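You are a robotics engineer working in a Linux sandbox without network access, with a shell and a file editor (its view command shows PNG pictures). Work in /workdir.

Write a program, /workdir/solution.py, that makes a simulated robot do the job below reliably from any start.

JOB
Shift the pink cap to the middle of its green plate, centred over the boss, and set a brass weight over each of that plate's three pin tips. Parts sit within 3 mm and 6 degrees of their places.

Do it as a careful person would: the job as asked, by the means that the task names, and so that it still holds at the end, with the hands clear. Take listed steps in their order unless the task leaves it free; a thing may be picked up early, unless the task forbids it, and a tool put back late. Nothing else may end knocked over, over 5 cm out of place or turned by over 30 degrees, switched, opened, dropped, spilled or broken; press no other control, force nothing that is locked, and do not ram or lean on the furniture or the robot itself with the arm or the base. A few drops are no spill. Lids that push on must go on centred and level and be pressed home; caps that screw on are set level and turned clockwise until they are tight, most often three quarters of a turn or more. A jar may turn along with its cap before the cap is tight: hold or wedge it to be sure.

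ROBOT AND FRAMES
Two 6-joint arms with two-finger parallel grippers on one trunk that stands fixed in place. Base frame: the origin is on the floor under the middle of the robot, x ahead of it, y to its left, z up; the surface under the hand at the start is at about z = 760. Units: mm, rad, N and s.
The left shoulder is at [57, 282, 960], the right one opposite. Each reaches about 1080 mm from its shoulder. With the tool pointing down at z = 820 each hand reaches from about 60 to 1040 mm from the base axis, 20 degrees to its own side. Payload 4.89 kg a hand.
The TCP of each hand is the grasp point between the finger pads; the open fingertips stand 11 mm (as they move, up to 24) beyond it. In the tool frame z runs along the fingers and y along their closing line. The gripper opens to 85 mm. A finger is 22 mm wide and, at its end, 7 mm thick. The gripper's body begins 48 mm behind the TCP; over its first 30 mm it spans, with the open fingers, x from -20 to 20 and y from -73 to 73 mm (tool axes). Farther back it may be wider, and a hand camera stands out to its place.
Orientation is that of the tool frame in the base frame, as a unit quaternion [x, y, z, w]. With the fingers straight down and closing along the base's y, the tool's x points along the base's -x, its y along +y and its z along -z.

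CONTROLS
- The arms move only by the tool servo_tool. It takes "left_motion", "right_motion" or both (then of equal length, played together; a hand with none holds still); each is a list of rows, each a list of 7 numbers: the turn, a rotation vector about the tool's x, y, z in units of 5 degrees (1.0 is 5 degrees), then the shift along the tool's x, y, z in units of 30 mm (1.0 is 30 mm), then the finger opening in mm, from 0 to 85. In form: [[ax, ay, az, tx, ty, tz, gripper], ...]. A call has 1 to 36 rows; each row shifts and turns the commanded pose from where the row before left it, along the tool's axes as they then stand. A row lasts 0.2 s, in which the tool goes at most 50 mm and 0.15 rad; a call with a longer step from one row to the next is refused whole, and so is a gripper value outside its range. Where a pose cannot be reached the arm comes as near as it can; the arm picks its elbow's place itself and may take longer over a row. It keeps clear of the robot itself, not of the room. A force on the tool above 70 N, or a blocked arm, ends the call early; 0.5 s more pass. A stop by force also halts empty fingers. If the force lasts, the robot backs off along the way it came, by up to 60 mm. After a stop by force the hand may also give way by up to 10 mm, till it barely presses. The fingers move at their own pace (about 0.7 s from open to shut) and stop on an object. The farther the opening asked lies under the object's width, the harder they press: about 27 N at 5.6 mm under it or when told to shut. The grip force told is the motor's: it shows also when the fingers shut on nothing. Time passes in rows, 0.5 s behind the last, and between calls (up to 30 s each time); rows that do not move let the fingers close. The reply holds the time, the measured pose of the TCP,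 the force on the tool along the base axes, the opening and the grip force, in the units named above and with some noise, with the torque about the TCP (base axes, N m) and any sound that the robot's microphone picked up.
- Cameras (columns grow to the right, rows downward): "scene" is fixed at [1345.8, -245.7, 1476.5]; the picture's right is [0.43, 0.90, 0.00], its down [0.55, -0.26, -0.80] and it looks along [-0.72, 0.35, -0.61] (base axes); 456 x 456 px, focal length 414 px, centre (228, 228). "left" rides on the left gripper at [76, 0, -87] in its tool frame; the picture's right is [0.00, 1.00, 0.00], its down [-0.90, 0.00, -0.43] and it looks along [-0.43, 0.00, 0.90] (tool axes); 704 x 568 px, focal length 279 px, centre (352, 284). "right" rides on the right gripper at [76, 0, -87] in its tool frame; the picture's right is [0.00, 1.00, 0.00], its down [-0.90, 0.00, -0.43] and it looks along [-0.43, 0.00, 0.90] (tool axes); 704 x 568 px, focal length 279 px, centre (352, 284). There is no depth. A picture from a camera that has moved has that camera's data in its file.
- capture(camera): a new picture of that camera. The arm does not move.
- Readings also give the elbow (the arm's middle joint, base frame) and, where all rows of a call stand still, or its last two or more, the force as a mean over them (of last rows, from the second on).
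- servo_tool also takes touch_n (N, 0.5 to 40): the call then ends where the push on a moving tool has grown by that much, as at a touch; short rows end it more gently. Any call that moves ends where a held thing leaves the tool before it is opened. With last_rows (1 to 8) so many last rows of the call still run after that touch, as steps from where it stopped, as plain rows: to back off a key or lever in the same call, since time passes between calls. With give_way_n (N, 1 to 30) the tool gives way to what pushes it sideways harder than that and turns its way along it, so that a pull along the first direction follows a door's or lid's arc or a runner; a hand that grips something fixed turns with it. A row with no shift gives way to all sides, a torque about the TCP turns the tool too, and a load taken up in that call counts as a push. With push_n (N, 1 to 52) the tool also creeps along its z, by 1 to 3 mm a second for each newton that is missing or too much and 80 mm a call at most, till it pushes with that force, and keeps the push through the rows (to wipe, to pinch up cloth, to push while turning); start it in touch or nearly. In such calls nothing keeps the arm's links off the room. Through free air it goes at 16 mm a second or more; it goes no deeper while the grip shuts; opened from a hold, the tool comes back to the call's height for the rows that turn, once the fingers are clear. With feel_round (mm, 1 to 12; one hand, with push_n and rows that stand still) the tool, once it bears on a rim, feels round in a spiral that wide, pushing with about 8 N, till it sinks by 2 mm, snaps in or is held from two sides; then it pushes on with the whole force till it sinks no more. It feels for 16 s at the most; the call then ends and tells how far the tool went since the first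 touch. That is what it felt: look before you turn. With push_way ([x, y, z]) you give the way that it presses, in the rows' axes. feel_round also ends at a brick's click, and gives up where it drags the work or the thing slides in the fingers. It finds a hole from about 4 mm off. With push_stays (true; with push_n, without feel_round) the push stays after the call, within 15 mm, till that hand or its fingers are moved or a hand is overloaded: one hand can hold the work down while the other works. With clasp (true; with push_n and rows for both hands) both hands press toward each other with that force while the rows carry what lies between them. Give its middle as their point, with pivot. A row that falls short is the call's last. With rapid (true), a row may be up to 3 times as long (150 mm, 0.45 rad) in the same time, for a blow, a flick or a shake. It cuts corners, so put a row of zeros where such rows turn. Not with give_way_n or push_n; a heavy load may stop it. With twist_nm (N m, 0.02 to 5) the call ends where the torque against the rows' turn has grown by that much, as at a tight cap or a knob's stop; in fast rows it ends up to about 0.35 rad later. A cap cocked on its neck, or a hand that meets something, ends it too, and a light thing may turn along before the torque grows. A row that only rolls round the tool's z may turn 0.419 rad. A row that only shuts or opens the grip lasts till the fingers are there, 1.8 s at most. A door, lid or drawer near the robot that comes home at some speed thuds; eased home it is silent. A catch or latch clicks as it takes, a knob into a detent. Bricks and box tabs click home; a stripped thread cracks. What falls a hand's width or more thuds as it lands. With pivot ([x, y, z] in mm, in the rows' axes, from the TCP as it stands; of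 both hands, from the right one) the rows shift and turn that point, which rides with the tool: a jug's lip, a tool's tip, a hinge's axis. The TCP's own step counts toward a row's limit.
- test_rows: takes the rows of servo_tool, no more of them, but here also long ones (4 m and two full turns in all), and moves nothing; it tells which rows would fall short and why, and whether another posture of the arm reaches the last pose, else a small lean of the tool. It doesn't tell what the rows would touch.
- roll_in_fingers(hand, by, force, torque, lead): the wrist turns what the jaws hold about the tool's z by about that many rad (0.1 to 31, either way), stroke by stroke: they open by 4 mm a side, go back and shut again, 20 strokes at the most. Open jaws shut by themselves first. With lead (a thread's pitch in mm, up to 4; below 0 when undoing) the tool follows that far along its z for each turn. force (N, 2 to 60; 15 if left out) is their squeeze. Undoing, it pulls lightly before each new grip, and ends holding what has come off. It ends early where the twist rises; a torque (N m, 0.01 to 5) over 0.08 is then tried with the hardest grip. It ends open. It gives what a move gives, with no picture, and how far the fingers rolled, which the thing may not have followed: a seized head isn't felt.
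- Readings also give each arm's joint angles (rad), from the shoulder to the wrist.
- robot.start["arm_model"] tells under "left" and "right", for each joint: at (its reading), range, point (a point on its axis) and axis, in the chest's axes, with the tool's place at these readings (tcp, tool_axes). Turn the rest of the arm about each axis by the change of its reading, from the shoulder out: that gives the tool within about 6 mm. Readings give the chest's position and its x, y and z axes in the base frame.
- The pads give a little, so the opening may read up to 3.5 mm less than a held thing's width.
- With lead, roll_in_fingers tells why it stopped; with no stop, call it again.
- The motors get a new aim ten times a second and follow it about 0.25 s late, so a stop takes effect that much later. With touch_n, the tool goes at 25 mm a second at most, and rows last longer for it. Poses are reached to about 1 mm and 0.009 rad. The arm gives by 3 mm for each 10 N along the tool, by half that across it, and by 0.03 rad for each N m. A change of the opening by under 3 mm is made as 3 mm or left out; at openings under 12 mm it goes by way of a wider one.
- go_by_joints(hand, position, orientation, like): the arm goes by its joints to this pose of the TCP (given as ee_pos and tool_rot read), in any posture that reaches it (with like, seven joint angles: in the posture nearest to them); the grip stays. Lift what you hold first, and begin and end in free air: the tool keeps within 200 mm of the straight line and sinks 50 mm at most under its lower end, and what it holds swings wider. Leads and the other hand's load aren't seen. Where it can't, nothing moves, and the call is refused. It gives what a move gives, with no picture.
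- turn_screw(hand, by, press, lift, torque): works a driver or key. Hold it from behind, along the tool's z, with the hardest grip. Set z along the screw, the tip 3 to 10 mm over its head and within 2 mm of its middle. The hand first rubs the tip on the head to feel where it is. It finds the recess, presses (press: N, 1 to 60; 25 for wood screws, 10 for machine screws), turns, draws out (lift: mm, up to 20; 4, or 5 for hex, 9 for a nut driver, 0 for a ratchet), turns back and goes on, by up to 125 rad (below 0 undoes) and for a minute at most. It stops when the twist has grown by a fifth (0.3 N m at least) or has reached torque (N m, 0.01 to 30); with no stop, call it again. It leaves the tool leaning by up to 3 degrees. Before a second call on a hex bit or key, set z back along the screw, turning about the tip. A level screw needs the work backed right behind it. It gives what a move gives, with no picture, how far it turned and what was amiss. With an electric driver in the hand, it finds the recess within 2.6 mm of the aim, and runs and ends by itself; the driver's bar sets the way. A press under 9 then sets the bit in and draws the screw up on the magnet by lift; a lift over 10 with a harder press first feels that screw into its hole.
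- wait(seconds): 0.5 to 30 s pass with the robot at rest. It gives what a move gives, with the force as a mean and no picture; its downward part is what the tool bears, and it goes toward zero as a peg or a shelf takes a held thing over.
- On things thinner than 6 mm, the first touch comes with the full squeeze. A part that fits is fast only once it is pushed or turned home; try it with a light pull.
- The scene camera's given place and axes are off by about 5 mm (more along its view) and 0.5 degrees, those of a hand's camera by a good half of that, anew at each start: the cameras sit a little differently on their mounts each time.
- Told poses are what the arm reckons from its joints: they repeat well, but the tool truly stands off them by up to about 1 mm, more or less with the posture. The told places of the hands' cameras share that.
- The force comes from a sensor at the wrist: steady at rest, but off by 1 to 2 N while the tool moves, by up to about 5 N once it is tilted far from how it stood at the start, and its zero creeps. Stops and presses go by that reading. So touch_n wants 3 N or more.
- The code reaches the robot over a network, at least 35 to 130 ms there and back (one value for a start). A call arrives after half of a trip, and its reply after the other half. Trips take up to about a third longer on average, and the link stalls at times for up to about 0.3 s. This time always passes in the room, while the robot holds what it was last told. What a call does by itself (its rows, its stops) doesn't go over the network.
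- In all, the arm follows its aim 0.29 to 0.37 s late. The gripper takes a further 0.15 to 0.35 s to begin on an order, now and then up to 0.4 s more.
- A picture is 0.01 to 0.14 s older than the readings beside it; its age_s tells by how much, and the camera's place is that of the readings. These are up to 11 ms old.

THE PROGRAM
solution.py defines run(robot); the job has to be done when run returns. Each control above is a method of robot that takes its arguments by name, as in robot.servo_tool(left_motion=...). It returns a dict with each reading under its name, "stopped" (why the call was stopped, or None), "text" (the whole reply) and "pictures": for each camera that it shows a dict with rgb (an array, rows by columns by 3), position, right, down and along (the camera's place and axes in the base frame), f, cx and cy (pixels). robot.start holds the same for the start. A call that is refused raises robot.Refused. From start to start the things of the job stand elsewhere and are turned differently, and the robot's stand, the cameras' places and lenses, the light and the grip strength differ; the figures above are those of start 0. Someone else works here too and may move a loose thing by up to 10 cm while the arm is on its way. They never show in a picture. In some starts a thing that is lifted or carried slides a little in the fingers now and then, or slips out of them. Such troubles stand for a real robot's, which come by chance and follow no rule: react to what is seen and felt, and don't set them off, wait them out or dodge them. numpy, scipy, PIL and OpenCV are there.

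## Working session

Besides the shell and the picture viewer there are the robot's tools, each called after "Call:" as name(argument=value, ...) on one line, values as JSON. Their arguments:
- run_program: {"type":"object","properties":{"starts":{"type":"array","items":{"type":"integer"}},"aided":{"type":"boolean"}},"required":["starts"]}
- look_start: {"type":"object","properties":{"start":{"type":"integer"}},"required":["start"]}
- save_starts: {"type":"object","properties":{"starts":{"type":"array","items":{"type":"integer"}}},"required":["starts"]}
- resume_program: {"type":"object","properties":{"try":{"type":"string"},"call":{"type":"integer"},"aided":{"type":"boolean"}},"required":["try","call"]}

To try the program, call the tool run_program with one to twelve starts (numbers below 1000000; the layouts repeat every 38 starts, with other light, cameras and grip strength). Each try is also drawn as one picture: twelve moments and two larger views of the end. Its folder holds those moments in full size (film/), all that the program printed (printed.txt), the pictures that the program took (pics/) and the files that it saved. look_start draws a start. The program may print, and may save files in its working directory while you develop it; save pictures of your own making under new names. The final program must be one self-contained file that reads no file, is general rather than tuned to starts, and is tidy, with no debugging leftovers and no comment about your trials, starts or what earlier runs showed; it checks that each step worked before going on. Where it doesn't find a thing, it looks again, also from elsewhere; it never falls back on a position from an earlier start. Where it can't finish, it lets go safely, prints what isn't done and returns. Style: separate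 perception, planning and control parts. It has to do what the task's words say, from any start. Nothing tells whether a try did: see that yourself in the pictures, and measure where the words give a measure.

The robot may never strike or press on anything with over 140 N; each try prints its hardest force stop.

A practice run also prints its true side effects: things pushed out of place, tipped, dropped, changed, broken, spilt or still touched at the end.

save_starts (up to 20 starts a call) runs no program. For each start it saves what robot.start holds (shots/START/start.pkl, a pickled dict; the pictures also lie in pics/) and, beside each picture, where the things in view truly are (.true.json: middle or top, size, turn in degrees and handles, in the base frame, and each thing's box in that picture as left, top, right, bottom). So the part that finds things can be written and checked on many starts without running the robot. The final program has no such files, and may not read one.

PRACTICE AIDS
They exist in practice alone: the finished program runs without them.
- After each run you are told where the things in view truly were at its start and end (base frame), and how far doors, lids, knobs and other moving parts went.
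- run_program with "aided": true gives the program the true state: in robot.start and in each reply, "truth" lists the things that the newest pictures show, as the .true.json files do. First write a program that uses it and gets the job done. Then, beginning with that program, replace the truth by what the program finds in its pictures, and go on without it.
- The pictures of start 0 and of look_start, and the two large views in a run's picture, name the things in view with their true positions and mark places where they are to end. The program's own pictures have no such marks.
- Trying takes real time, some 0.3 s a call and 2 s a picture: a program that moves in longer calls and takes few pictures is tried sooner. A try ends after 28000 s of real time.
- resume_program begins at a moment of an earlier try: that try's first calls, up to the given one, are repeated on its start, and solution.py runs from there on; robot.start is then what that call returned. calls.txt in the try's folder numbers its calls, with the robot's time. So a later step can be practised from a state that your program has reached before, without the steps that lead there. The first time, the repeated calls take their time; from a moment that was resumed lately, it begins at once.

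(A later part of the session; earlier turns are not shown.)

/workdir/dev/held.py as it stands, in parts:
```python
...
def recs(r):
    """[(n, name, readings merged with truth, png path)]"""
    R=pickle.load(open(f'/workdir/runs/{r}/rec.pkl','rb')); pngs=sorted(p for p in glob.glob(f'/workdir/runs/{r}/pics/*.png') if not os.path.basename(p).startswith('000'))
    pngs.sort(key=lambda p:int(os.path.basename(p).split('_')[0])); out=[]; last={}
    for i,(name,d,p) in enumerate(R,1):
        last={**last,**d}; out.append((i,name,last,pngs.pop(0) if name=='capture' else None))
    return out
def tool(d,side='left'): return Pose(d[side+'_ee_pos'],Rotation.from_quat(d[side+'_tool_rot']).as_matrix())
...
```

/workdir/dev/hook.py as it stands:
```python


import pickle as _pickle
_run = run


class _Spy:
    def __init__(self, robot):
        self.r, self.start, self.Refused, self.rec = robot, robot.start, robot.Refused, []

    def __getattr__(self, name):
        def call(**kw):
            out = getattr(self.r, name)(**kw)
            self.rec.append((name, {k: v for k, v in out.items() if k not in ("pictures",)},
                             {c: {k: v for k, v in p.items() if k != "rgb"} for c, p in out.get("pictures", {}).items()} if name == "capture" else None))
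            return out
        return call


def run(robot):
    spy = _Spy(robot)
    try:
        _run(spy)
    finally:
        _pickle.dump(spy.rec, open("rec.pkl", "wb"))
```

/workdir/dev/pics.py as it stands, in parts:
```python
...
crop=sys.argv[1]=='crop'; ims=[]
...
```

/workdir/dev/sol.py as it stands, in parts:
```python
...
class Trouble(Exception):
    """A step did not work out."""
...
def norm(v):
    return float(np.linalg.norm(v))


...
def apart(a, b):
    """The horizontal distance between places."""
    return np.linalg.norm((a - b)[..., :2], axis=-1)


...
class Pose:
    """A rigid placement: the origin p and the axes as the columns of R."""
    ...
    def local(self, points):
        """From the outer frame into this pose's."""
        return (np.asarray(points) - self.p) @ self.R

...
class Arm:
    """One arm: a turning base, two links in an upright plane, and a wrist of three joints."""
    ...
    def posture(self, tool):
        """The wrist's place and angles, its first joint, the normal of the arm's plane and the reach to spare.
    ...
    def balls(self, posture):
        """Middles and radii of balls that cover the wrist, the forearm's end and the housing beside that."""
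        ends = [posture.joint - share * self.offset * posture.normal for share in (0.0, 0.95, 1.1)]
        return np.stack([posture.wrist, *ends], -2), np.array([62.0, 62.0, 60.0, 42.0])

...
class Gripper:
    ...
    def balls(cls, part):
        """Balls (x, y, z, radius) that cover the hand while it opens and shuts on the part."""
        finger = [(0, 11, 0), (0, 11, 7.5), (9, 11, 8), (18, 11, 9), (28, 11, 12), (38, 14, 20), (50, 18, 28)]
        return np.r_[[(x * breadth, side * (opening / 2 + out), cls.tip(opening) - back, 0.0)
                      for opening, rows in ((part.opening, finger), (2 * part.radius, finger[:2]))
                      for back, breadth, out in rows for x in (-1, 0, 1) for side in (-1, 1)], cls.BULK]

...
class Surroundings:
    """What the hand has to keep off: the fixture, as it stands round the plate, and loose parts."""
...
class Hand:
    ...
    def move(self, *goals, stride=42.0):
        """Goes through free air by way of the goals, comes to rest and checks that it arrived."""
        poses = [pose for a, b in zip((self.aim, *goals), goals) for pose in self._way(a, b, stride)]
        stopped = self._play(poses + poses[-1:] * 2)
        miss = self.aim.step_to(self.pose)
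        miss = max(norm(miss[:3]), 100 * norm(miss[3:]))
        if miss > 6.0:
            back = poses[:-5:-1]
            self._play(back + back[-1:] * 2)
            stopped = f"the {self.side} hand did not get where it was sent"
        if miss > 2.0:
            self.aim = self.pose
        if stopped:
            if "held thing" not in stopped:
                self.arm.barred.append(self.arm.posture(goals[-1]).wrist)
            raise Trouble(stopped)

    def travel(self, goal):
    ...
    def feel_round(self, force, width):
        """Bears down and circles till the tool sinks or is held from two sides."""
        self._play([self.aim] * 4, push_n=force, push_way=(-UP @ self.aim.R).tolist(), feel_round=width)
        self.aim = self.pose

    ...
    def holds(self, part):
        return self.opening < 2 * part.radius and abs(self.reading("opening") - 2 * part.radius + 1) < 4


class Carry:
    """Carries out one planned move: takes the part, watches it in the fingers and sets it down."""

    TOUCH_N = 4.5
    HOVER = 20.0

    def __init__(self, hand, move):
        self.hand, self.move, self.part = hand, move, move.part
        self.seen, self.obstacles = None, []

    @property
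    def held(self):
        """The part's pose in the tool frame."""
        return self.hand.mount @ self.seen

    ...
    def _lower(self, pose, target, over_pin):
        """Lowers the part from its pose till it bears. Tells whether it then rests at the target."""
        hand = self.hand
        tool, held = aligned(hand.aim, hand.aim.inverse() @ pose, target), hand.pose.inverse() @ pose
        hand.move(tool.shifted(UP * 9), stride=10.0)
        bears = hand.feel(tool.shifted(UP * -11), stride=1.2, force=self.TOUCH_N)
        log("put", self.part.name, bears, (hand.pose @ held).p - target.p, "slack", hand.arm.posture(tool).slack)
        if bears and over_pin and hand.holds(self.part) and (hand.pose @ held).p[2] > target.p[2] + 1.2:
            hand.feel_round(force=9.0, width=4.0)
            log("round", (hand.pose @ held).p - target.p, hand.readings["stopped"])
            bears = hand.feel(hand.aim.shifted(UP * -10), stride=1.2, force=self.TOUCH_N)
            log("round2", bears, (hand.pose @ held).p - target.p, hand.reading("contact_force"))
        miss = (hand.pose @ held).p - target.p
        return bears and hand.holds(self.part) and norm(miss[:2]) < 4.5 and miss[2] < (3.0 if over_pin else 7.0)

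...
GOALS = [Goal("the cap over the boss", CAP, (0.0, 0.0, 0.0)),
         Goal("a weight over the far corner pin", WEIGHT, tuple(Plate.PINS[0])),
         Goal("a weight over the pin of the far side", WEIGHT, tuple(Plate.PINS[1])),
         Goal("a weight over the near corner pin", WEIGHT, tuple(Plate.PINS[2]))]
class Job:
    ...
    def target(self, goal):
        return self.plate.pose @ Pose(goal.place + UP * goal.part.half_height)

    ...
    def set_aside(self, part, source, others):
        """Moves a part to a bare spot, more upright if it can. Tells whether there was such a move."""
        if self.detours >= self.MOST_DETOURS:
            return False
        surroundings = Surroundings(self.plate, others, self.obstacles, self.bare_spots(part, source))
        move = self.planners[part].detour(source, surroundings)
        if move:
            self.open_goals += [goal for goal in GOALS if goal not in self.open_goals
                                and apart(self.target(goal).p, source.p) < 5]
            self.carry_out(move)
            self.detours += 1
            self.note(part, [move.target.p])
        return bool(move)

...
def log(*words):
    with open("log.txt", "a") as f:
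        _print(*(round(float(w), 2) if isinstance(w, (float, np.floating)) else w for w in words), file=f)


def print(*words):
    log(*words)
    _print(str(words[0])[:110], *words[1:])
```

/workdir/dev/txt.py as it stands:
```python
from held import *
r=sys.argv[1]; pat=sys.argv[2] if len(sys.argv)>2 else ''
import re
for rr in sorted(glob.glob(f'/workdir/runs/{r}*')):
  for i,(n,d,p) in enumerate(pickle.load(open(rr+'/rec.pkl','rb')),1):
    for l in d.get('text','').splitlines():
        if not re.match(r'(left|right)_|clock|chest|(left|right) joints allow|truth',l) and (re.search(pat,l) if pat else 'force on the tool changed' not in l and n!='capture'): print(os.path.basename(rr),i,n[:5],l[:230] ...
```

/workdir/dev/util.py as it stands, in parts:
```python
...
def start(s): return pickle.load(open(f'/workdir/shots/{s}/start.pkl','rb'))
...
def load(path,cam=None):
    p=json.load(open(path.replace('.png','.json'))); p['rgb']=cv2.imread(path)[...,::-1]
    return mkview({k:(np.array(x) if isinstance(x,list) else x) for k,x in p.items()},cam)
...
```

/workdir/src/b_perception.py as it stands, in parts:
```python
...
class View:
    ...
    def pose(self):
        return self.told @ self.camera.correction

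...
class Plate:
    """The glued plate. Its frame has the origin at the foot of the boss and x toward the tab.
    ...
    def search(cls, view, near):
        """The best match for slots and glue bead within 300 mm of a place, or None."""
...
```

```bash
cd /workdir/dev; python - <<'E'
import pickle
r=pickle.load(open('/workdir/runs/025_start232/rec.pkl','rb'))
for i in (55,56,57,58):
    n,d,p=r[i-1]
    print(i,n,[l for l in d['text'].splitlines() if not l.startswith('right')])
    print()
E
ls /workdir/runs/025_start232/film; sed -n 50,62p /workdir/runs/025_start232/calls.txt | cut -c1-200; for r in 021 022 023 024; do python txt.py $r 'leant'; done
```

```text
55 servo_tool ['clock: 133.5', 'left_ee_pos: [1113.5, 193.8, 842.2]', 'left_tool_rot: [0.878, -0.14, 0.453, 0.073]', 'left_contact_force: [0.7, 0.4, 0.8]', 'left_mean force: [0.51, 0.61, 0.68]', 'left_wrist_torque: [0.03, 0.12, 0.02]', 'left_opening: 23.7', 'left_finger_force: 31.9', 'left_joint angles: [0.035, 1.557, 0.0, 0.175, 2.665, 1.342, 2.976]', 'left_elbow: [483.9, 398.1, 966.0]', "left joints allow a turn about the tool's z of: [5.934, 0.0]", 'chest position: [0.1, -0.0, 959.6]', 'chest axes: [[1.0, 0.0, 0.0], [0.0, 1.0, 0.0], [0.0, 0.0, 1.0]]']

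56 servo_tool ['clock: 136.1', 'left_ee_pos: [1113.4, 193.8, 834.8]', 'left_tool_rot: [0.877, -0.14, 0.454, 0.072]', 'left_contact_force: [0.7, 0.6, 2.0]', 'left_wrist_torque: [0.0, 0.02, 0.0]', 'left_opening: 23.7', 'left_finger_force: 31.8', 'left_joint angles: [0.035, 1.574, 0.0, 0.162, 2.674, 1.342, 2.976]', 'left_elbow: [484.1, 398.0, 959.2]', "left joints allow a turn about the tool's z of: [5.934, 0.0]", 'chest position: [0.1, -0.0, 959.6]', 'chest axes: [[1.0, 0.0, 0.0], [0.0, 1.0, 0.0], [0.0, 0.0, 1.0]]', "stopped in row 10 (left hand): the force on the tool changed by as much as was asked; the commanded pose now lies on the row's line, as far along as the tool got"]

57 servo_tool ['clock: 153.3', 'left_ee_pos: [1113.8, 197.2, 833.7]', 'left_tool_rot: [0.87, -0.129, 0.472, 0.067]', 'left_contact_force: [-3.4, -2.7, 9.5]', 'left_mean force: [-0.03, 0.54, 7.78]', 'left_wrist_torque: [-0.16, -0.02, -0.03]', 'left_opening: 23.7', 'left_finger_force: 32.0', 'left_joint angles: [0.037, 1.573, 0.0, 0.195, 2.745, 1.36, 2.997]', 'left_elbow: [485.2, 398.1, 958.8]', "left joints allow a turn about the tool's z of: [5.934, 0.0]", 'the left tool went since the first touch: [0.5, 3.5, -1.1]', 'the left forearm leant on something, up to 65 N', 'chest position: [-0.2, -0.1, 959.6]', 'chest axes: [[1.0, -0.0001, 0.0004], [0.0001, 1.0, 0.0001], [-0.0004, -0.0001, 1.0]]', 'hardest press of base, trunk or arm so far: 62 N']

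58 servo_tool ['clock: 154.6', 'left_ee_pos: [1113.8, 197.3, 833.9]', 'left_tool_rot: [0.871, -0.129, 0.469, 0.066]', 'left_contact_force: [-0.2, -1.7, 4.0]', 'left_wrist_torque: [-0.07, 0.09, -0.04]', 'left_opening: 23.7', 'left_finger_force: 32.5', 'left_joint angles: [0.037, 1.567, 0.0, 0.201, 2.74, 1.363, 2.995]', 'left_elbow: [483.9, 397.0, 961.0]', "left joints allow a turn about the tool's z of: [5.934, 0.0]", 'chest position: [-0.0, -0.0, 959.6]', 'chest axes: [[1.0, 0.0, 0.0001], [0.0, 1.0, 0.0], [-0.0001, 0.0, 1.0]]', 'hardest press of base, trunk or arm so far: 62 N', "stopped in row 4 (left hand): the force on the tool changed by as much as was asked; the commanded pose now lies on the row's line, as far along as the tool got"]

00_0s.png
01_24s.png
02_49s.png
03_75s.png
04_96s.png
05_119s.png
06_168s.png
07_214s.png
08_257s.png
09_306s.png
10_366s.png
11_409s.png
50 123.8 s servo_tool
51 123.8 s capture
52 126.3 s servo_tool
53 131.8 s servo_tool
54 131.8 s capture
55 133.5 s servo_tool
56 136.1 s servo_tool
57 153.3 s servo_tool
58 154.6 s servo_tool
59 157.3 s servo_tool
60 159.8 s servo_tool
61 167.6 s servo_tool
62 170.5 s servo_toolTraceback (most recent call last):
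  File "/workdir/dev/txt.py", line 5, in <module>
    for i,(n,d,p) in enumerate(pickle.load(open(rr+'/rec.pkl','rb')),1):
                                           ~~~~^^^^^^^^^^^^^^^^^^^^
FileNotFoundError: [Errno 2] No such file or directory: '/workdir/runs/021_start5/rec.pkl'
```

View /workdir/runs/025_start232/film.png

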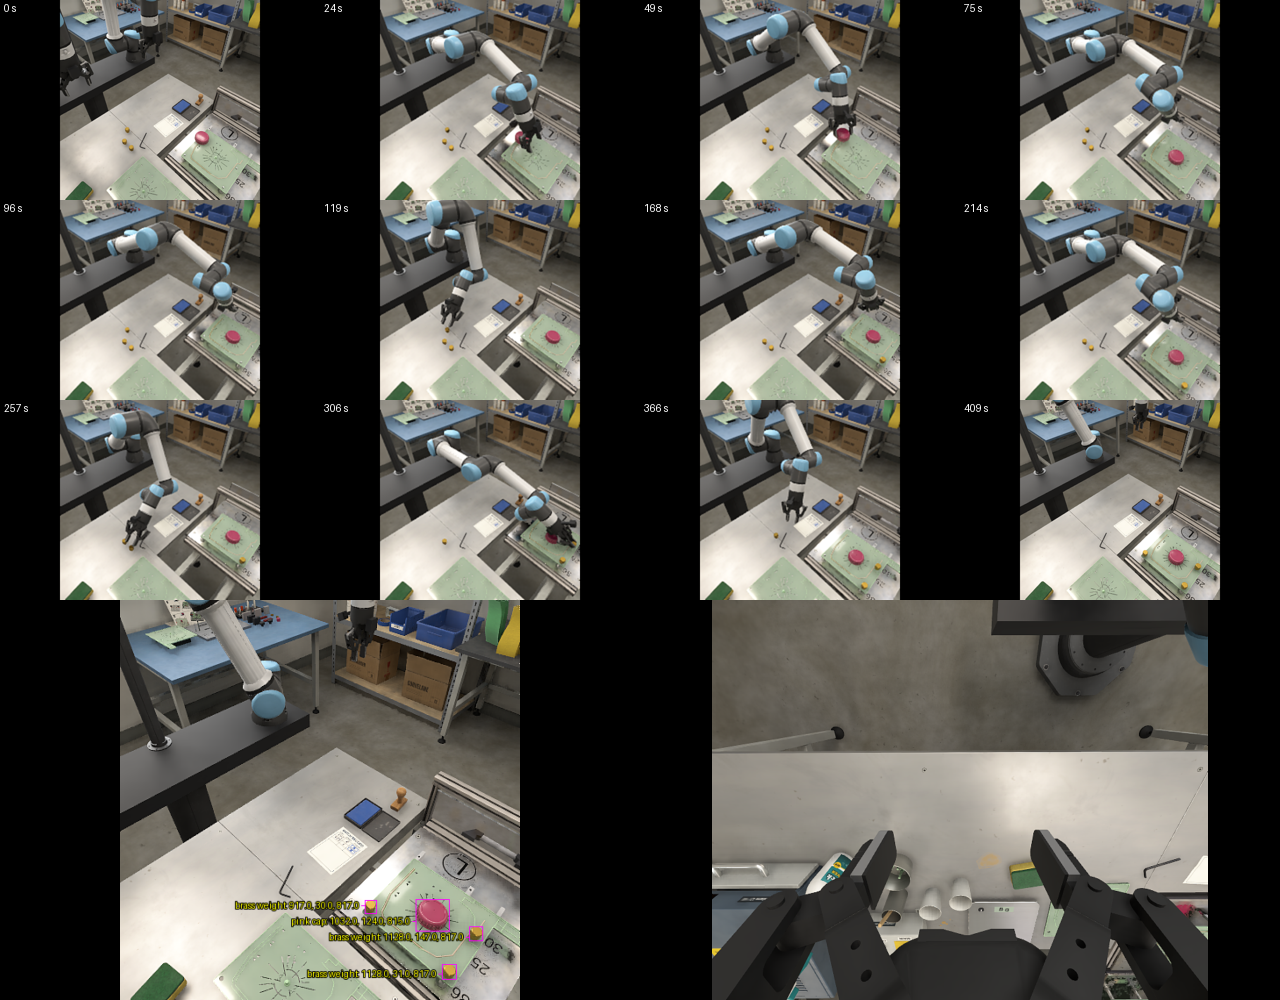

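```bash
cd /workdir/runs; grep -H -A2 '^put weight' 01[5-9]*/log.txt 02*/log.txt | grep -B1 -A1 'txt-round ' | cut -c1-170 | head -80; echo; grep -h '^put weight' 016*/log.txt 023*/log.txt 024*/log.txt 025*/log.txt | python -c "
import sys,re,numpy as np
z=[]
for l in sys.stdin:
    m=re.search(r'\[(.*?)\]',l); v=[float(x) for x in m.group(1).split()]
    z.append(v[2])
z=np.sort(z); print(len(z)); print(z)
"; cd ../dev; python - <<'E'
import pickle,glob,re
for rr in sorted(glob.glob('/workdir/runs/0*')):
    try: r=pickle.load(open(rr+'/rec.pkl','rb'))
    except Exception: continue
    for i,(n,d,p) in enumerate(r,1):
        for l in d.get('text','').splitlines():
            if 'leant' in l: print(rr[-14:],i,l)
E
```

```text
015_start118/log.txt:put weight True [ 1.32 -0.17  4.03] slack 3.8
015_start118/log.txt-round False [2.48 0.91 1.84]
015_start118/log.txt-slid [ 0.43 -0.18  0.12] 0.0
015_start118/log.txt:put weight True [ 1.81 -0.35  3.5 ] slack 3.96
015_start118/log.txt-round True [ 1.74 -0.31  2.02]
015_start118/log.txt-drawer 0.0 [  -2.8  -157.21    0.27] None [-3.7, -0.6, -4.2]
--
016_start156/log.txt:put weight True [ 0.3  -0.55  2.46] slack 3.04
016_start156/log.txt-round False [ 1.53  2.93 -3.09]
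016_start156/log.txt-slid [0.94 0.31 4.88] 0.0
016_start156/log.txt:put weight True [ 0.34 -0.28  4.24] slack 4.26
016_start156/log.txt-round True [-0.12 -3.41 -0.32]
016_start156/log.txt-drawer 0.0 [   0.41 -160.19   -0.39] None [1.8, 3.5, -5.4]
--
016_start156/log.txt:put weight True [-0.18  0.27  1.83] slack 41.4
016_start156/log.txt-round True [-1.13  2.59  0.87]
016_start156/log.txt-audit the cap over the boss [-0.16  0.18  0.07] 0.94
--
016_start157/log.txt:put weight True [-0.3   0.79  1.8 ] slack 66.46
016_start157/log.txt-round True [-1.38  1.02 -0.31]
016_start157/log.txt-audit the cap over the boss [ 0.81 -0.13 -0.05] 0.91
--
016_start158/log.txt:put weight True [0.49 0.89 1.73] slack 29.74
016_start158/log.txt-round True [ 1.98  1.84 -0.57]
016_start158/log.txt-audit the cap over the boss [ 0.6  -0.38  0.06] 0.77
--
016_start161/log.txt:put weight True [-0.08  0.46  2.47] slack 134.44
016_start161/log.txt-round True [-1.58  0.66  0.87]
016_start161/log.txt-audit the cap over the boss [1.   0.57 0.03] 0.91
--
016_start163/log.txt:put weight True [0.18 0.83 1.96] slack 134.26
016_start163/log.txt-round True [-1.39  2.62 -0.86]
016_start163/log.txt-audit the cap over the boss [ 0.49 -0.07  0.08] 0.8
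--
016_start164/log.txt:put weight True [1.03 0.94 2.4 ] slack 35.83
016_start164/log.txt-round True [1.16 1.03 0.14]
016_start164/log.txt-audit the cap over the boss [ 0.62  0.66 -0.02] 0.85
--
016_start164/log.txt:put weight True [0.36 0.81 1.92] slack 134.6
016_start164/log.txt-round True [-1.73  1.37 -0.12]
016_start164/log.txt-audit the cap over the boss [0.41 0.72 0.06] 0.76
--
016_start168/log.txt:put weight True [-0.64  0.07  1.4 ] slack 76.86
016_start168/log.txt-round True [-1.74  1.42 -1.19]
016_start168/log.txt-audit the cap over the boss [0.05 0.26 0.12] 0.91
--
016_start169/log.txt:put weight True [-0.42  0.4   1.28] slack 34.3
016_start169/log.txt-round True [-1.4  -0.03  0.59]
016_start169/log.txt-audit the cap over the boss [ 0.62 -0.42 -0.32] 0.93
--
016_start170/log.txt:put weight True [0.09 0.46 1.65] slack 106.38
016_start170/log.txt-round True [-1.38  0.69  0.07]
016_start170/log.txt-audit the cap over the boss [1.29 0.05 0.04] 0.83
--
019_start1/log.txt:put weight True [ 0.33 -0.03  1.77] slack 38.96
019_start1/log.txt-round True [-0.89 -0.26  1.33]
019_start1/log.txt-audit the cap over the boss [ 0.45 -1.5   0.11] 0.74
--
019_start5/log.txt:put weight True [-0.31  0.23  1.53] slack 30.34
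019_start5/log.txt-round False [ 0.04  0.16 -0.93]
019_start5/log.txt-slid [ 1.51 -0.41  2.  ] 0.0
019_start5/log.txt:put weight True [ 1.22 -0.15  2.36] slack 31.48
019_start5/log.txt-round False [ 0.82 -0.19 -0.68]
019_start5/log.txt-slid [0.22 0.52 1.75] 0.0
019_start5/log.txt:put weight True [0.98 0.35 1.51] slack 30.98
019_start5/log.txt-round False [ 2.13 -0.43 -0.47]
019_start5/log.txt-Trouble: stopped in row 19 (left hand): the held thing left the tool; the commanded pose is now the measured one.
--
022_start11/log.txt:put weight True [-0.08  0.77  2.24] slack 132.76
022_start11/log.txt-round [-0.27  2.23  0.53] stopped in row 4 (left hand): it sank and bears again, or is held from two sides; the commanded pose is now the measured one
022_start11/log.txt-audit the cap over the boss [ 0.41  0.15 -0.09] 0.85
--
022_start5/log.txt:put weight True [0.19 0.65 4.15] slack 35.22
022_start5/log.txt-round [ 0.12  0.6  -0.58] None
022_start5/log.txt-Trouble: the left hand did not get where it was sent.
--
022_start5/log.txt:put weight True [1.32 0.74 2.43] slack 92.44
022_start5/log.txt-round [3.38 1.71 0.73] stopped in row 4 (left hand): it sank and bears again, or is held from two sides; the commanded pose is now the measured one
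022_start5/log.txt-audit the cap over the boss [-0.09 -0.16 -0.31] 0.92
--

124
[-1.77 -1.67 -1.56 -1.25 -0.94 -0.88 -0.86 -0.75 -0.7  -0.62 -0.57 -0.44
 -0.41 -0.39 -0.39 -0.36 -0.33 -0.25 -0.24 -0.21 -0.21 -0.2  -0.19 -0.14
 -0.13 -0.03 -0.02  0.03  0.04  0.06  0.08  0.13  0.14  0.15  0.16  0.16
  0.16  0.18  0.18  0.19  0.19  0.19  0.21  0.22  0.22  0.28  0.28  0.3
  0.33  0.39  0.42  0.43  0.44  0.44  0.47  0.48  0.48  0.48  0.54  0.56
  0.57  0.6   0.62  0.63  0.64  0.65  0.66  0.67  0.68  0.69  0.69  0.72
  0.75  0.78  0.79  0.82  0.83  0.86  0.87  0.94  0.96  0.96  1.    1.1
  1.12  1.14  1.17  1.23  1.24  1.25  1.28  1.33  1.34  1.4   1.4   1.41
  1.45  1.52  1.59  1.59  1.62  1.65  1.66  1.66  1.67  1.68  1.73  1.76
  1.8   1.83  1.83  1.83  1.85  1.89  1.92  1.96  1.99  2.1   2.19  2.4
  2.46  2.47  3.51  4.24]
s/025_start232 57 the left forearm leant on something, up to 65 N
```

```bash
cd /workdir/runs; for f in 023*/log.txt 024*/log.txt 025*/log.txt; do grep -B2 -A2 '^round ' $f | grep -v '^--' | cut -c1-110 | sed "s|^|${f:9:3} |"; done | grep -v 'audit the cap\|drawer' | head -120
```

```text
171 slid [-0.11  0.23 -0.19] 0.0
171 put weight True [-0.59  0.93  1.33] slack 110.09
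171 round [-0.6   1.12 -1.27] stopped in row 4 (left hand): it sank and bears again, or is held from two sides; th
171 round2 True [-0.57  1.11 -1.28] [0.6, -1.2, 0.5]
172 slid [-0.25 -0.02 -0.19] 0.0
172 put weight True [-0.53  0.59  1.24] slack 124.8
172 round [-1.7   0.68  0.25] stopped in row 4 (left hand): it sank and bears again, or is held from two sides; th
172 round2 True [-1.7   0.68  0.25] [0.4, -0.1, 0.4]
173 slid [-0.16  0.36 -0.62] 0.0
173 put weight True [-0.9   0.84  1.45] slack 110.95
173 round [-1.72  1.8   0.04] stopped in row 4 (left hand): it sank and bears again, or is held from two sides; th
173 round2 True [-1.78  1.68  0.03] [0.4, -0.7, 0.2]
174 slid [-0.36  0.47 -0.81] 0.0
174 put weight True [-0.43  0.42  1.52] slack 67.32
174 round [-0.81  2.19  0.09] stopped in row 4 (left hand): it sank and bears again, or is held from two sides; th
174 round2 True [-0.87  2.11  0.09] [0.3, -0.1, 1.4]
176 slid [0.02 0.09 0.31] 0.0
176 put weight True [-0.16  1.36  1.41] slack 8.27
176 round [-0.61  1.39 -0.18] stopped in row 4 (left hand): it sank and bears again, or is held from two sides; th
176 round2 True [-0.61  1.39 -0.18] [0.3, -1.6, 0.5]
176 slid [0.   0.02 0.5 ] 0.0
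176 put weight True [-0.23  0.36  1.4 ] slack 6.73
176 round [-0.91  0.13  1.29] stopped in row 4 (left hand): it sank and bears again, or is held from two sides; th
176 round2 True [-0.8   0.02  1.3 ] [0.2, -1.2, 0.0]
176 slid [-0.34  0.27 -0.75] 0.0
176 put weight True [-0.13 -0.05  2.1 ] slack 28.94
176 round [-0.21  1.79 -1.08] stopped in row 4 (left hand): it sank and bears again, or is held from two sides; th
176 round2 True [-0.21  1.79 -1.08] [0.0, -0.7, 0.8]
177 slid [-0.32  0.29 -0.69] 0.0
177 put weight True [-0.31  0.47  1.85] slack 153.64
177 round [-2.01  1.37 -0.65] stopped in row 4 (left hand): it sank and bears again, or is held from two sides; th
177 round2 True [-2.01  1.47 -0.65] [0.3, -0.2, 1.2]
179 slid [ 0.09  0.16 -0.94] 0.0
179 put weight True [0.25 1.2  1.34] slack 28.04
179 round [-0.66  1.68 -0.34] stopped in row 4 (left hand): it sank and bears again, or is held from two sides; th
179 round2 True [-0.66  1.58 -0.44] [0.9, -0.1, 0.8]
179 slid [-0.23  0.32 -0.56] 0.0
179 put weight True [-0.23  0.99  1.68] slack 86.76
179 round [-1.58  1.58  0.08] stopped in row 4 (left hand): it sank and bears again, or is held from two sides; th
179 round2 True [-1.55  1.56  0.08] [0.4, 0.7, 0.4]
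182 slid [-0.02 -0.05 -2.25] 0.0
182 put weight True [0.53 1.39 1.83] slack 27.35
182 round [1.27 0.99 0.23] None
182 round2 True [1.27 0.99 0.33] [-2.6, 2.1, 1.7]
182 slid [ 0.13 -0.25  0.31] 0.0
182 put weight True [-0.38  0.56  1.99] slack 84.79
182 round [-1.34  1.34  0.3 ] stopped in row 4 (left hand): it sank and bears again, or is held from two sides; th
182 round2 True [-1.34  1.24  0.3 ] [0.0, 0.4, 0.9]
184 slid [ 0.04 -0.07  0.  ] 0.0
184 put weight True [-0.92  0.01  1.67] slack 170.96
184 round [-1.41  1.42  0.54] stopped in row 4 (left hand): it sank and bears again, or is held from two sides; th
184 round2 True [-1.41  1.32  0.54] [0.3, -0.1, 0.0]
186 slid [-0.07  0.16 -0.38] 0.0
186 put weight True [-0.   -0.12  1.23] slack 30.07
186 round [-0.42 -0.58 -1.51] None
186 round2 True [-0.5  -0.54 -1.48] [4.5, 4.4, 0.5]
187 slid [-0.23  0.47 -3.5 ] 0.0
187 put weight True [-0.13  0.54  1.76] slack 87.9
187 round [-1.11  1.17  0.45] stopped in row 4 (left hand): it sank and bears again, or is held from two sides; th
187 round2 True [-1.09  1.21  0.45] [0.2, 0.0, 0.3]
188 slid [-0.25  0.22 -0.38] 0.0
188 put weight True [-0.57  0.69  1.25] slack 153.46
188 round [-1.69  1.47 -0.15] stopped in row 4 (left hand): it sank and bears again, or is held from two sides; th
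188 round2 True [-1.69  1.47 -0.15] [0.9, -0.5, 0.3]
189 slid [-0.04 -0.11 -2.75] 0.0
189 put weight True [-0.51  0.08  1.59] slack 24.7
189 round [-1.47  0.04 -0.44] stopped in row 4 (left hand): it sank and bears again, or is held from two sides; th
189 round2 True [-1.48  0.09 -0.44] [0.5, 0.4, -0.1]
189 slid [-0.18  0.5  -4.88] 0.0
189 put weight True [-0.08  0.26  2.19] slack 132.17
189 round [-0.74  0.5  -0.93] None
189 round2 True [-0.78  0.52 -0.83] [3.8, -1.3, -0.2]
190 slid [-0.25  0.16 -0.62] 0.0
190 put weight True [-0.14  0.32  1.59] slack 60.57
190 round [-1.88  1.09 -0.88] stopped in row 4 (left hand): it sank and bears again, or is held from two sides; th
190 round2 True [-1.78  1.09 -0.88] [-0.1, -0.3, -0.3]
191 slid [0.16 0.07 0.5 ] 0.0
191 put weight True [-1.04  0.23  1.83] slack 28.03
191 round [-1.32  1.57  0.05] stopped in row 4 (left hand): it sank and bears again, or is held from two sides; th
191 round2 True [-1.32  1.57  0.05] [-0.1, -0.5, -0.3]
191 slid [ 0.52  1.4  -0.19] 0.0
191 put weight True [-0.32  0.51  3.51] slack 33.63
191 round [-0.97  1.05 -1.03] None
191 round2 True [-0.97  1.11 -1.02] [5.5, 0.1, -2.1]
192 slid [-0.29 -0.02 -3.38] 0.0
192 put weight True [0.04 0.47 1.66] slack 42.53
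192 round [-1.57  0.77 -0.51] stopped in row 4 (left hand): it sank and bears again, or is held from two sides; th
192 round2 True [-1.57  0.87 -0.61] [0.3, 0.2, 1.3]
193 slid [-0.05  0.02  0.06] 0.0
193 put weight True [-0.27 -0.47  1.66] slack 25.6
193 round [-2.48  0.2   0.35] stopped in row 4 (left hand): it sank and bears again, or is held from two sides; th
193 round2 True [-2.24 -0.01  0.36] [-0.3, 0.2, 1.1]
193 slid [-0.23  0.13 -0.38] 0.0
193 put weight True [-0.11  0.27  1.62] slack 124.04
193 round [-1.7   0.69 -0.2 ] stopped in row 4 (left hand): it sank and bears again, or is held from two sides; th
193 round2 True [-1.6   0.59 -0.2 ] [0.4, -0.2, 0.4]
232 slid [ 0.38 -0.11  1.  ] 0.0
232 put weight True [-0.4   0.09  1.89] slack 3.07
232 round [0.72 3.75 1.41] None
232 round2 True [0.63 3.9  1.5 ] [-0.2, -1.7, 4.0]
```

```bash
cd /workdir; python - <<'E'
import json,glob
j=json.load(open(glob.glob('shots/0/pics/*scene.true.json')[0]))
print(json.dumps(j)[:3000])
E
ls dev
```

```text
{"time_s": 0.0, "things": [{"name": "pink cap", "centre": [881.0, 155.0, 817.0], "size": [73.0, 72.0, 26.0], "yaw": -122.0, "tilt": 1, "foot_top_z": [803.0, 830.0], "box": [290, 294, 326, 326]}, {"name": "brass weight", "centre": [495.0, -73.0, 775.0], "size": [24.0, 24.0, 30.0], "yaw": 57.0, "tilt": 0, "foot_top_z": [760.0, 790.0], "box": [146, 242, 156, 255]}, {"name": "brass weight", "centre": [646.0, -151.0, 775.0], "size": [24.0, 24.0, 30.0], "yaw": -170.0, "tilt": 0, "foot_top_z": [760.0, 790.0], "box": [132, 287, 144, 302]}, {"name": "brass weight", "centre": [559.0, 4.0, 775.0], "size": [24.0, 24.0, 30.0], "yaw": 143.0, "tilt": 0, "foot_top_z": [760.0, 790.0], "box": [182, 247, 192, 261]}, {"name": "sponge", "centre": [660.0, -320.0, 776.0], "corners": [[699.0, -358.0,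 763.0], [680.0, -270.0, 763.0], [621.0, -283.0, 763.0], [640.0, -370.0, 789.0]], "top_z": 792.0, "box": [36, 302, 91, 348]}, {"name": "batch card", "centre": [665.0, 235.0, 760.0], "corners": [[723.0, 305.0, 760.0], [618.0, 312.0, 760.0], [608.0, 165.0, 760.0], [712.0, 157.0, 760.0]], "top_z": 761.0, "own_corners": [[608.0, 165.0, 760.0], [712.0, 157.0, 760.0], [723.0, 305.0, 760.0], [618.0, 312.0, 760.0]], "lies_open": 1.0, "box": [251, 239, 319, 277]}, {"name": "ink pad", "centre": [665.0, 395.0, 768.0], "size": [110.0, 144.0, 16.0], "yaw": -90.0, "tilt": 0, "foot_top_z": [760.0, 776.0], "box": [303, 218, 367, 261]}, {"name": "bench scale tare button", "centre": [801.0, -446.0, 779.0], "handles": [[801.0, -446.0, 781.0]], "moves": "slides", "axis": [0.0, 0.0, -1.0], "now": -0.0, "shut_open": [0.0, 2.0], "box": [0, 398, 8, 408]}, {"name": "sample cup", "centre": [710.0, -510.0, 793.0], "size": [62.0, 60.0, 65.0], "yaw": -90.0, "tilt": 0, "foot_top_z": [760.0, 825.0]}, {"name": "bench scale", "centre": [900.0, -375.0, 769.0], "size": [220.0, 260.0, 18.0], "yaw": -90.0, "tilt": 0, "foot_top_z": [760.0, 778.0], "box": [0, 356, 128, 456]}, {"name": "blank left-hand green plate", "centre": [873.0, -111.0, 767.0], "size": [223.0, 323.0, 15.0], "yaw": -88.0, "tilt": 0, "foot_top_z": [760.0, 775.0], "box": [114, 297, 282, 432]}, {"name": "rubber stamp", "centre": [685.0, 510.0, 799.0], "size": [62.0, 32.0, 78.0], "yaw": -85.0, "tilt": 0, "foot_top_z": [760.0, 838.0], "handles": [[685.0, 510.0, 821.0]], "box": [360, 210, 384, 239]}, {"name": "hex key", "centre": [650.0, 65.0, 762.0], "size": [95.0, 36.0, 5.0], "yaw": -65.0, "tilt": 0, "foot_top_z": [760.0, 765.0], "handles": [[632.0, 67.0, 762.0]], "box": [207, 260, 231, 286]}, {"name": "sample cup", "centre": [750.0, -595.0, 793.0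], "size": [62.0, 60.0, 65.0], "yaw": -90.0, "tilt": 0, "foot_top_z": [760.0, 825.0]}, {"name": "glue pump", "centre": [967.0, -565.0, 934.0], "handles": [[985.0, -565.0, 946.0]], "moves": "slides", "axis": [0.0, 0.0, -1.0], "now": -0.0, "shut_open": [0.0, 13.0]}]}
build.sh
data.py
ds.py
e1.py
edit.py
fin.py
held.py
hook.py
kin.py
lib0.py
lib1.py
log.py
pics.py
plate.pkl
platefit.py
rect.py
res.py
show.py
sol.py
src_v1
src_v2
src_v3
src_v4
t1.py
t10.py
t11.py
t12.py
t13.py
t14.py
t15.py
t16.py
t17.py
t18.py
t19.py
t2.py
t20.py
t21.py
t22.py
t23.py
t24.py
t25.py
t26.py
t27.py
t28.py
t29.py
t3.py
t4.py
t5.py
t6.py
t7.py
t8.py
t9.py
tr.py
txt.py
util.py
x1.py
x2.py
x3.py
x4.py
x5.py
```

```bash
cd /workdir; ls runs/025_start232/pics | head -80 | tr '\n' ' '; cat dev/pics.py; python - <<'E'
from PIL import Image
a=Image.open('/workdir/runs/025_start232/film/06_168s.png'); print(a.size)
b=Image.open('/workdir/runs/025_start232/film/09_306s.png')
W=Image.new('RGB',(1600,800))
s=a.size[0]/456
for k,i in enumerate((a,b)):
    W.paste(i.crop((int(180*s),int(130*s),int(456*s),int(406*s))).resize((800,800),Image.LANCZOS),(800*k,0))
W.save('/tmp/b.png')
E
```

```text
000_left.json 000_left.png 000_right.json 000_right.png 000_scene.json 000_scene.png 004_left.json 004_left.png 006_left.json 006_left.png 009_left.json 009_left.png 011_left.json 011_left.png 014_left.json 014_left.png 017_left.json 017_left.png 019_left.json 019_left.png 022_left.json 022_left.png 025_left.json 025_left.png 029_left.json 029_left.png 037_left.json 037_left.png 039_left.json 039_left.png 055_left.json 055_left.png 058_left.json 058_left.png 060_left.json 060_left.png 063_left.json 063_left.png 066_left.json 066_left.png 070_left.json 070_left.png 092_left.json 092_left.png 094_left.json 094_left.png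 096_left.json 096_left.png 110_left.json 110_left.png 112_left.json 112_left.png 114_left.json 114_left.png 117_left.json 117_left.png 120_left.json 120_left.png 127_left.json 127_left.png 129_left.json 129_left.png 131_left.json 131_left.png 134_left.json 134_left.png 139_left.json 139_left.png 155_left.json 155_left.png 158_left.json 158_left.png 160_left.json 160_left.png 162_left.json 162_left.png 164_left.json 164_left.png 166_left.json 166_left.png import sys,glob,cv2,numpy as np
# pics.py [crop] run:id ...
crop=sys.argv[1]=='crop'; ims=[]
for a in sys.argv[1+crop:]:
    r,ids=a.split(':')
    for n in ids.split(','):
        im=cv2.imread(glob.glob(f'/workdir/runs/{r}/pics/{int(n):03d}_*.png')[0])
        if crop: im=cv2.resize(im[250:450,252:452],(400,400),interpolation=cv2.INTER_CUBIC)
        else:
            b=np.zeros((568,704,3),'u1'); b[:im.shape[0],:im.shape[1]]=im; im=b
        cv2.putText(im,a.split('_')[1].split(':')[0]+' '+n,(5,20),0,.6,(0,255,255),2); ims.append(im)
n=4 if crop else 2
while len(ims)%n: ims.append(ims[0]*0)
cv2.imwrite('/tmp/a.png',np.vstack([np.hstack(ims[i:i+n]) for i in range(0,len(ims),n)]))
(640, 400)
```

View /tmp/b.png

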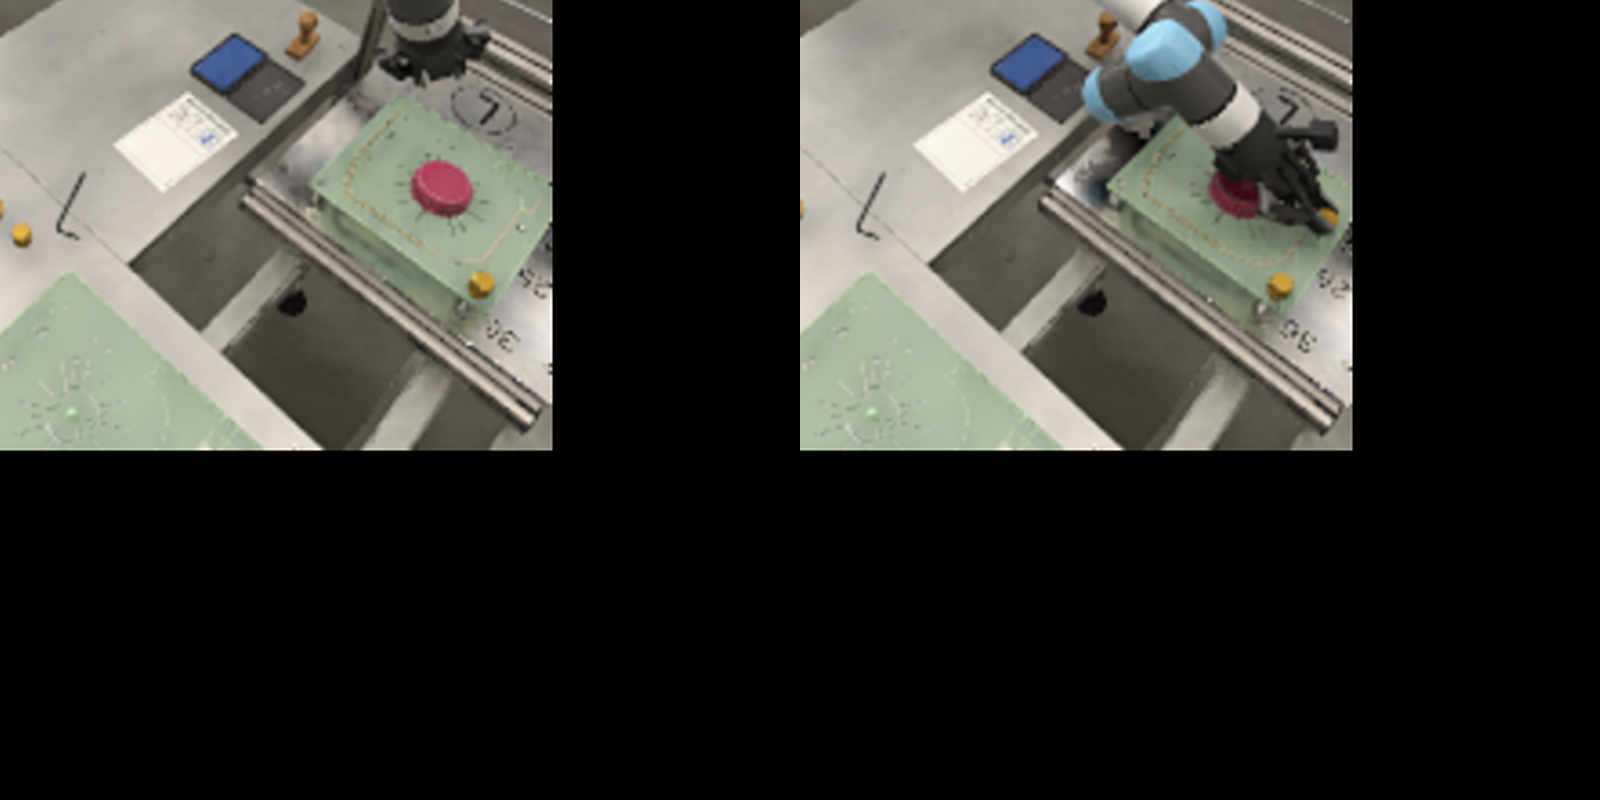

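```bash
cd /workdir/dev; cat held.py | head -30; cat > /tmp/c.py <<'E'
from held import *
for r,shut,pull in (('025_start232',(1032.01,123.64,801.57),158.7),('025_start270',None,159)):
    s=int(r.split('start')[1]); st=start(s%38); A=Arm(st,'left')
    if shut is None:
        l=open(f'/workdir/runs/{r}/log.txt').readline(); import re
        shut=[float(x) for x in re.search(r'\[(.*?)\]',l).group(1).split()]
    pl=Plate(Pose(shut)); S=Surroundings(pl)
    print(r,shut,A.offset)
    for i,n,d,png in recs(r):
        T=tool(d,'left')
        if T.p[0]>1090 and T.p[2]<860 and n!='capture':
            P=A.posture(T); m,rad=A.balls(P)
            loc=pl.pose.local(m); low,high,top=Surroundings.GUARD
            beside=np.linalg.norm(loc[:,:2]-np.clip(loc[:,:2],low,high),axis=-1)
            print(i,T.p.round(0),'sl',round(P.slack,1),'balls',loc[2:].round(0).tolist(),(np.maximum(beside,loc[:,2]-top)-rad).round(0),np.round(d['left_joint angles'],2))
E
PYTHONPATH=. python /tmp/c.py
```

```text
from util import *
import sys
def recs(r):
    """[(n, name, readings merged with truth, png path)]"""
    R=pickle.load(open(f'/workdir/runs/{r}/rec.pkl','rb')); pngs=sorted(p for p in glob.glob(f'/workdir/runs/{r}/pics/*.png') if not os.path.basename(p).startswith('000'))
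    pngs.sort(key=lambda p:int(os.path.basename(p).split('_')[0])); out=[]; last={}
    for i,(name,d,p) in enumerate(R,1):
        last={**last,**d}; out.append((i,name,last,pngs.pop(0) if name=='capture' else None))
    return out
def tool(d,side='left'): return Pose(d[side+'_ee_pos'],Rotation.from_quat(d[side+'_tool_rot']).as_matrix())
if __name__=='__main__':
  for r in sys.argv[1:]:
    print(r)
    for i,name,d,png in recs(r):
        if d['stopped'] and 'touch' not in d['stopped']: print('  ',i,d['stopped'][:90],d['left_opening'])
        if name!='capture' or d['left_finger_force']<5: continue
        T=tool(d); ts=[t for t in d['truth'] if t['name'] in('pink cap','brass weight')]
        if not ts: print('  ',i,'none'); continue
        t=min(ts,key=lambda t:norm(T.p-t['centre']))
        print('  ',os.path.basename(png)[:3],t['name'][:5],T.local(t['centre']).round(1),'t',t['tilt'],'z',round(T.p[2]),d['left_opening'],d['left_finger_force'],'p',round(np.degrees(np.arcsin(T.R[2,0]))))Traceback (most recent call last):
  File "/tmp/c.py", line 1, in <module>
    from held import *
  File "/workdir/dev/held.py", line 1, in <module>
    from util import *
  File "/workdir/dev/util.py", line 1, in <module>
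    import pickle,json,glob,os,cv2,numpy as np,time
ModuleNotFoundError: No module named 'cv2'
```

```bash
cd /workdir/dev; PYTHONPATH=.:$PYTHONPATH python /tmp/c.py
```

```text
025_start232 (1032.01, 123.64, 801.57) -133.99422036741774
53 [1116.  193.  853.] sl 0.9 balls [[-158.0, 261.0, 112.0], [-157.0, 281.0, 112.0]] [140. 138.  12.  10.] [0.04 1.58 0.   0.1  2.62 1.34 2.98]
55 [1114.  194.  842.] sl 3.0 balls [[-161.0, 261.0, 101.0], [-160.0, 281.0, 101.0]] [139. 137.  12.  10.] [0.04 1.56 0.   0.18 2.66 1.34 2.98]
56 [1113.  194.  835.] sl 2.6 balls [[-161.0, 261.0, 93.0], [-160.0, 281.0, 93.0]] [139. 137.  12.  10.] [0.04 1.57 0.   0.16 2.67 1.34 2.98]
57 [1114.  197.  834.] sl 4.3 balls [[-164.0, 260.0, 81.0], [-163.0, 281.0, 81.0]] [140. 138.  13.  10.] [0.04 1.57 0.   0.2  2.74 1.36 3.  ]
58 [1114.  197.  834.] sl 4.2 balls [[-164.0, 260.0, 83.0], [-163.0, 280.0, 83.0]] [140. 138.  13.  11.] [0.04 1.57 0.   0.2  2.74 1.36 3.  ]
59 [1114.  197.  834.] sl 4.2 balls [[-164.0, 260.0, 83.0], [-163.0, 280.0, 83.0]] [140. 138.  13.  11.] [0.04 1.57 0.   0.2  2.74 1.36 3.  ]
111 [1116.  303.  855.] sl 4.1 balls [[-161.0, 258.0, 113.0], [-161.0, 278.0, 113.0]] [143. 140.  15.  13.] [ 0.04  1.52  0.    0.21  2.67  1.81 -2.96]
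113 [1114.  303.  843.] sl 5.4 balls [[-164.0, 257.0, 99.0], [-163.0, 277.0, 99.0]] [144. 141.  16.  14.] [ 0.04  1.53  0.    0.23  2.7   1.82 -2.97]
114 [1114.  303.  835.] sl 4.7 balls [[-164.0, 257.0, 91.0], [-163.0, 277.0, 91.0]] [143. 141.  16.  14.] [ 0.04  1.55  0.    0.22  2.71  1.82 -2.97]
115 [1114.  303.  835.] sl 4.7 balls [[-164.0, 257.0, 91.0], [-163.0, 277.0, 91.0]] [143. 141.  16.  14.] [ 0.04  1.55  0.    0.22  2.71  1.82 -2.97]
025_start270 [1032.54, 123.66, 802.37] -133.99422036741774
53 [1117.  190.  856.] sl 0.3 balls [[-159.0, 249.0, 110.0], [-158.0, 269.0, 110.0]] [152. 149.  24.  22.] [0.05 1.6  0.   0.05 2.61 1.39 3.02]
55 [1115.  193.  844.] sl 2.3 balls [[-161.0, 251.0, 100.0], [-160.0, 271.0, 100.0]] [150. 147.  22.  20.] [0.05 1.57 0.   0.16 2.67 1.4  3.01]
56 [1114.  194.  836.] sl 2.6 balls [[-162.0, 252.0, 91.0], [-161.0, 272.0, 91.0]] [149. 146.  21.  19.] [0.05 1.58 0.   0.16 2.68 1.4  3.01]
57 [1114.  194.  836.] sl 2.6 balls [[-162.0, 252.0, 91.0], [-161.0, 272.0, 91.0]] [149. 146.  21.  19.] [0.05 1.58 0.   0.16 2.68 1.4  3.01]
96 [1117.  302.  854.] sl 3.2 balls [[-161.0, 258.0, 109.0], [-160.0, 278.0, 109.0]] [143. 141.  15.  13.] [ 0.04  1.54  0.    0.18  2.67  1.81 -2.96]
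98 [1114.  303.  844.] sl 5.4 balls [[-164.0, 258.0, 98.0], [-163.0, 278.0, 98.0]] [143. 140.  15.  13.] [ 0.04  1.53  0.    0.23  2.71  1.81 -2.96]
99 [1114.  303.  835.] sl 4.7 balls [[-164.0, 258.0, 89.0], [-163.0, 278.0, 89.0]] [143. 140.  15.  13.] [ 0.04  1.55  0.    0.22  2.72  1.81 -2.97]
100 [1114.  303.  835.] sl 4.7 balls [[-164.0, 258.0, 89.0], [-163.0, 278.0, 89.0]] [143. 140.  15.  13.] [ 0.04  1.55  0.    0.22  2.72  1.81 -2.97]
```

```bash
cd /workdir; cp -r src dev/src_v5; python - <<'E'
p='src/d_control.py'; s=open(p).read()
old='''        if bears and over_pin and hand.holds(self.part) and (hand.pose @ held).p[2] > target.p[2] + 1.2:
            hand.feel_round(force=9.0, width=4.0)
'''
new='''        sits_high = bears and hand.holds(self.part) and (hand.pose @ held).p[2] > target.p[2] + 1.2
        if over_pin and sits_high and hand.arm.posture(tool).slack > self.SLACK_TO_CIRCLE:
            hand.feel_round(force=9.0, width=4.0)
'''
assert old in s; s=s.replace(old,new)
old='''    HOVER = 20.0
'''
new='''    HOVER = 20.0
    SLACK_TO_CIRCLE = 15.0  # an outstretched arm lies low and has no room to feel round for a pin
'''
assert old in s; s=s.replace(old,new)
old='''            raise Trouble(stopped)
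'''
new='''            raise Trouble(stopped.split(";")[0])
'''
assert old in s; s=s.replace(old,new)
open(p,'w').write(s)
p='src/e_job.py'; s=open(p).read()
old='''            self.open_goals += [goal for goal in GOALS if goal not in self.open_goals
                                and apart(self.target(goal).p, source.p) < 5]
'''
new='''            self.open_goals = [goal for goal in GOALS
                               if goal in self.open_goals or apart(self.target(goal).p, source.p) < 5]
'''
assert old in s; s=s.replace(old,new)
open(p,'w').write(s)
E
sh dev/build.sh; cat dev/sol.py dev/hook.py > solution.py; python -c "import solution"
```

```text
(no output)
```

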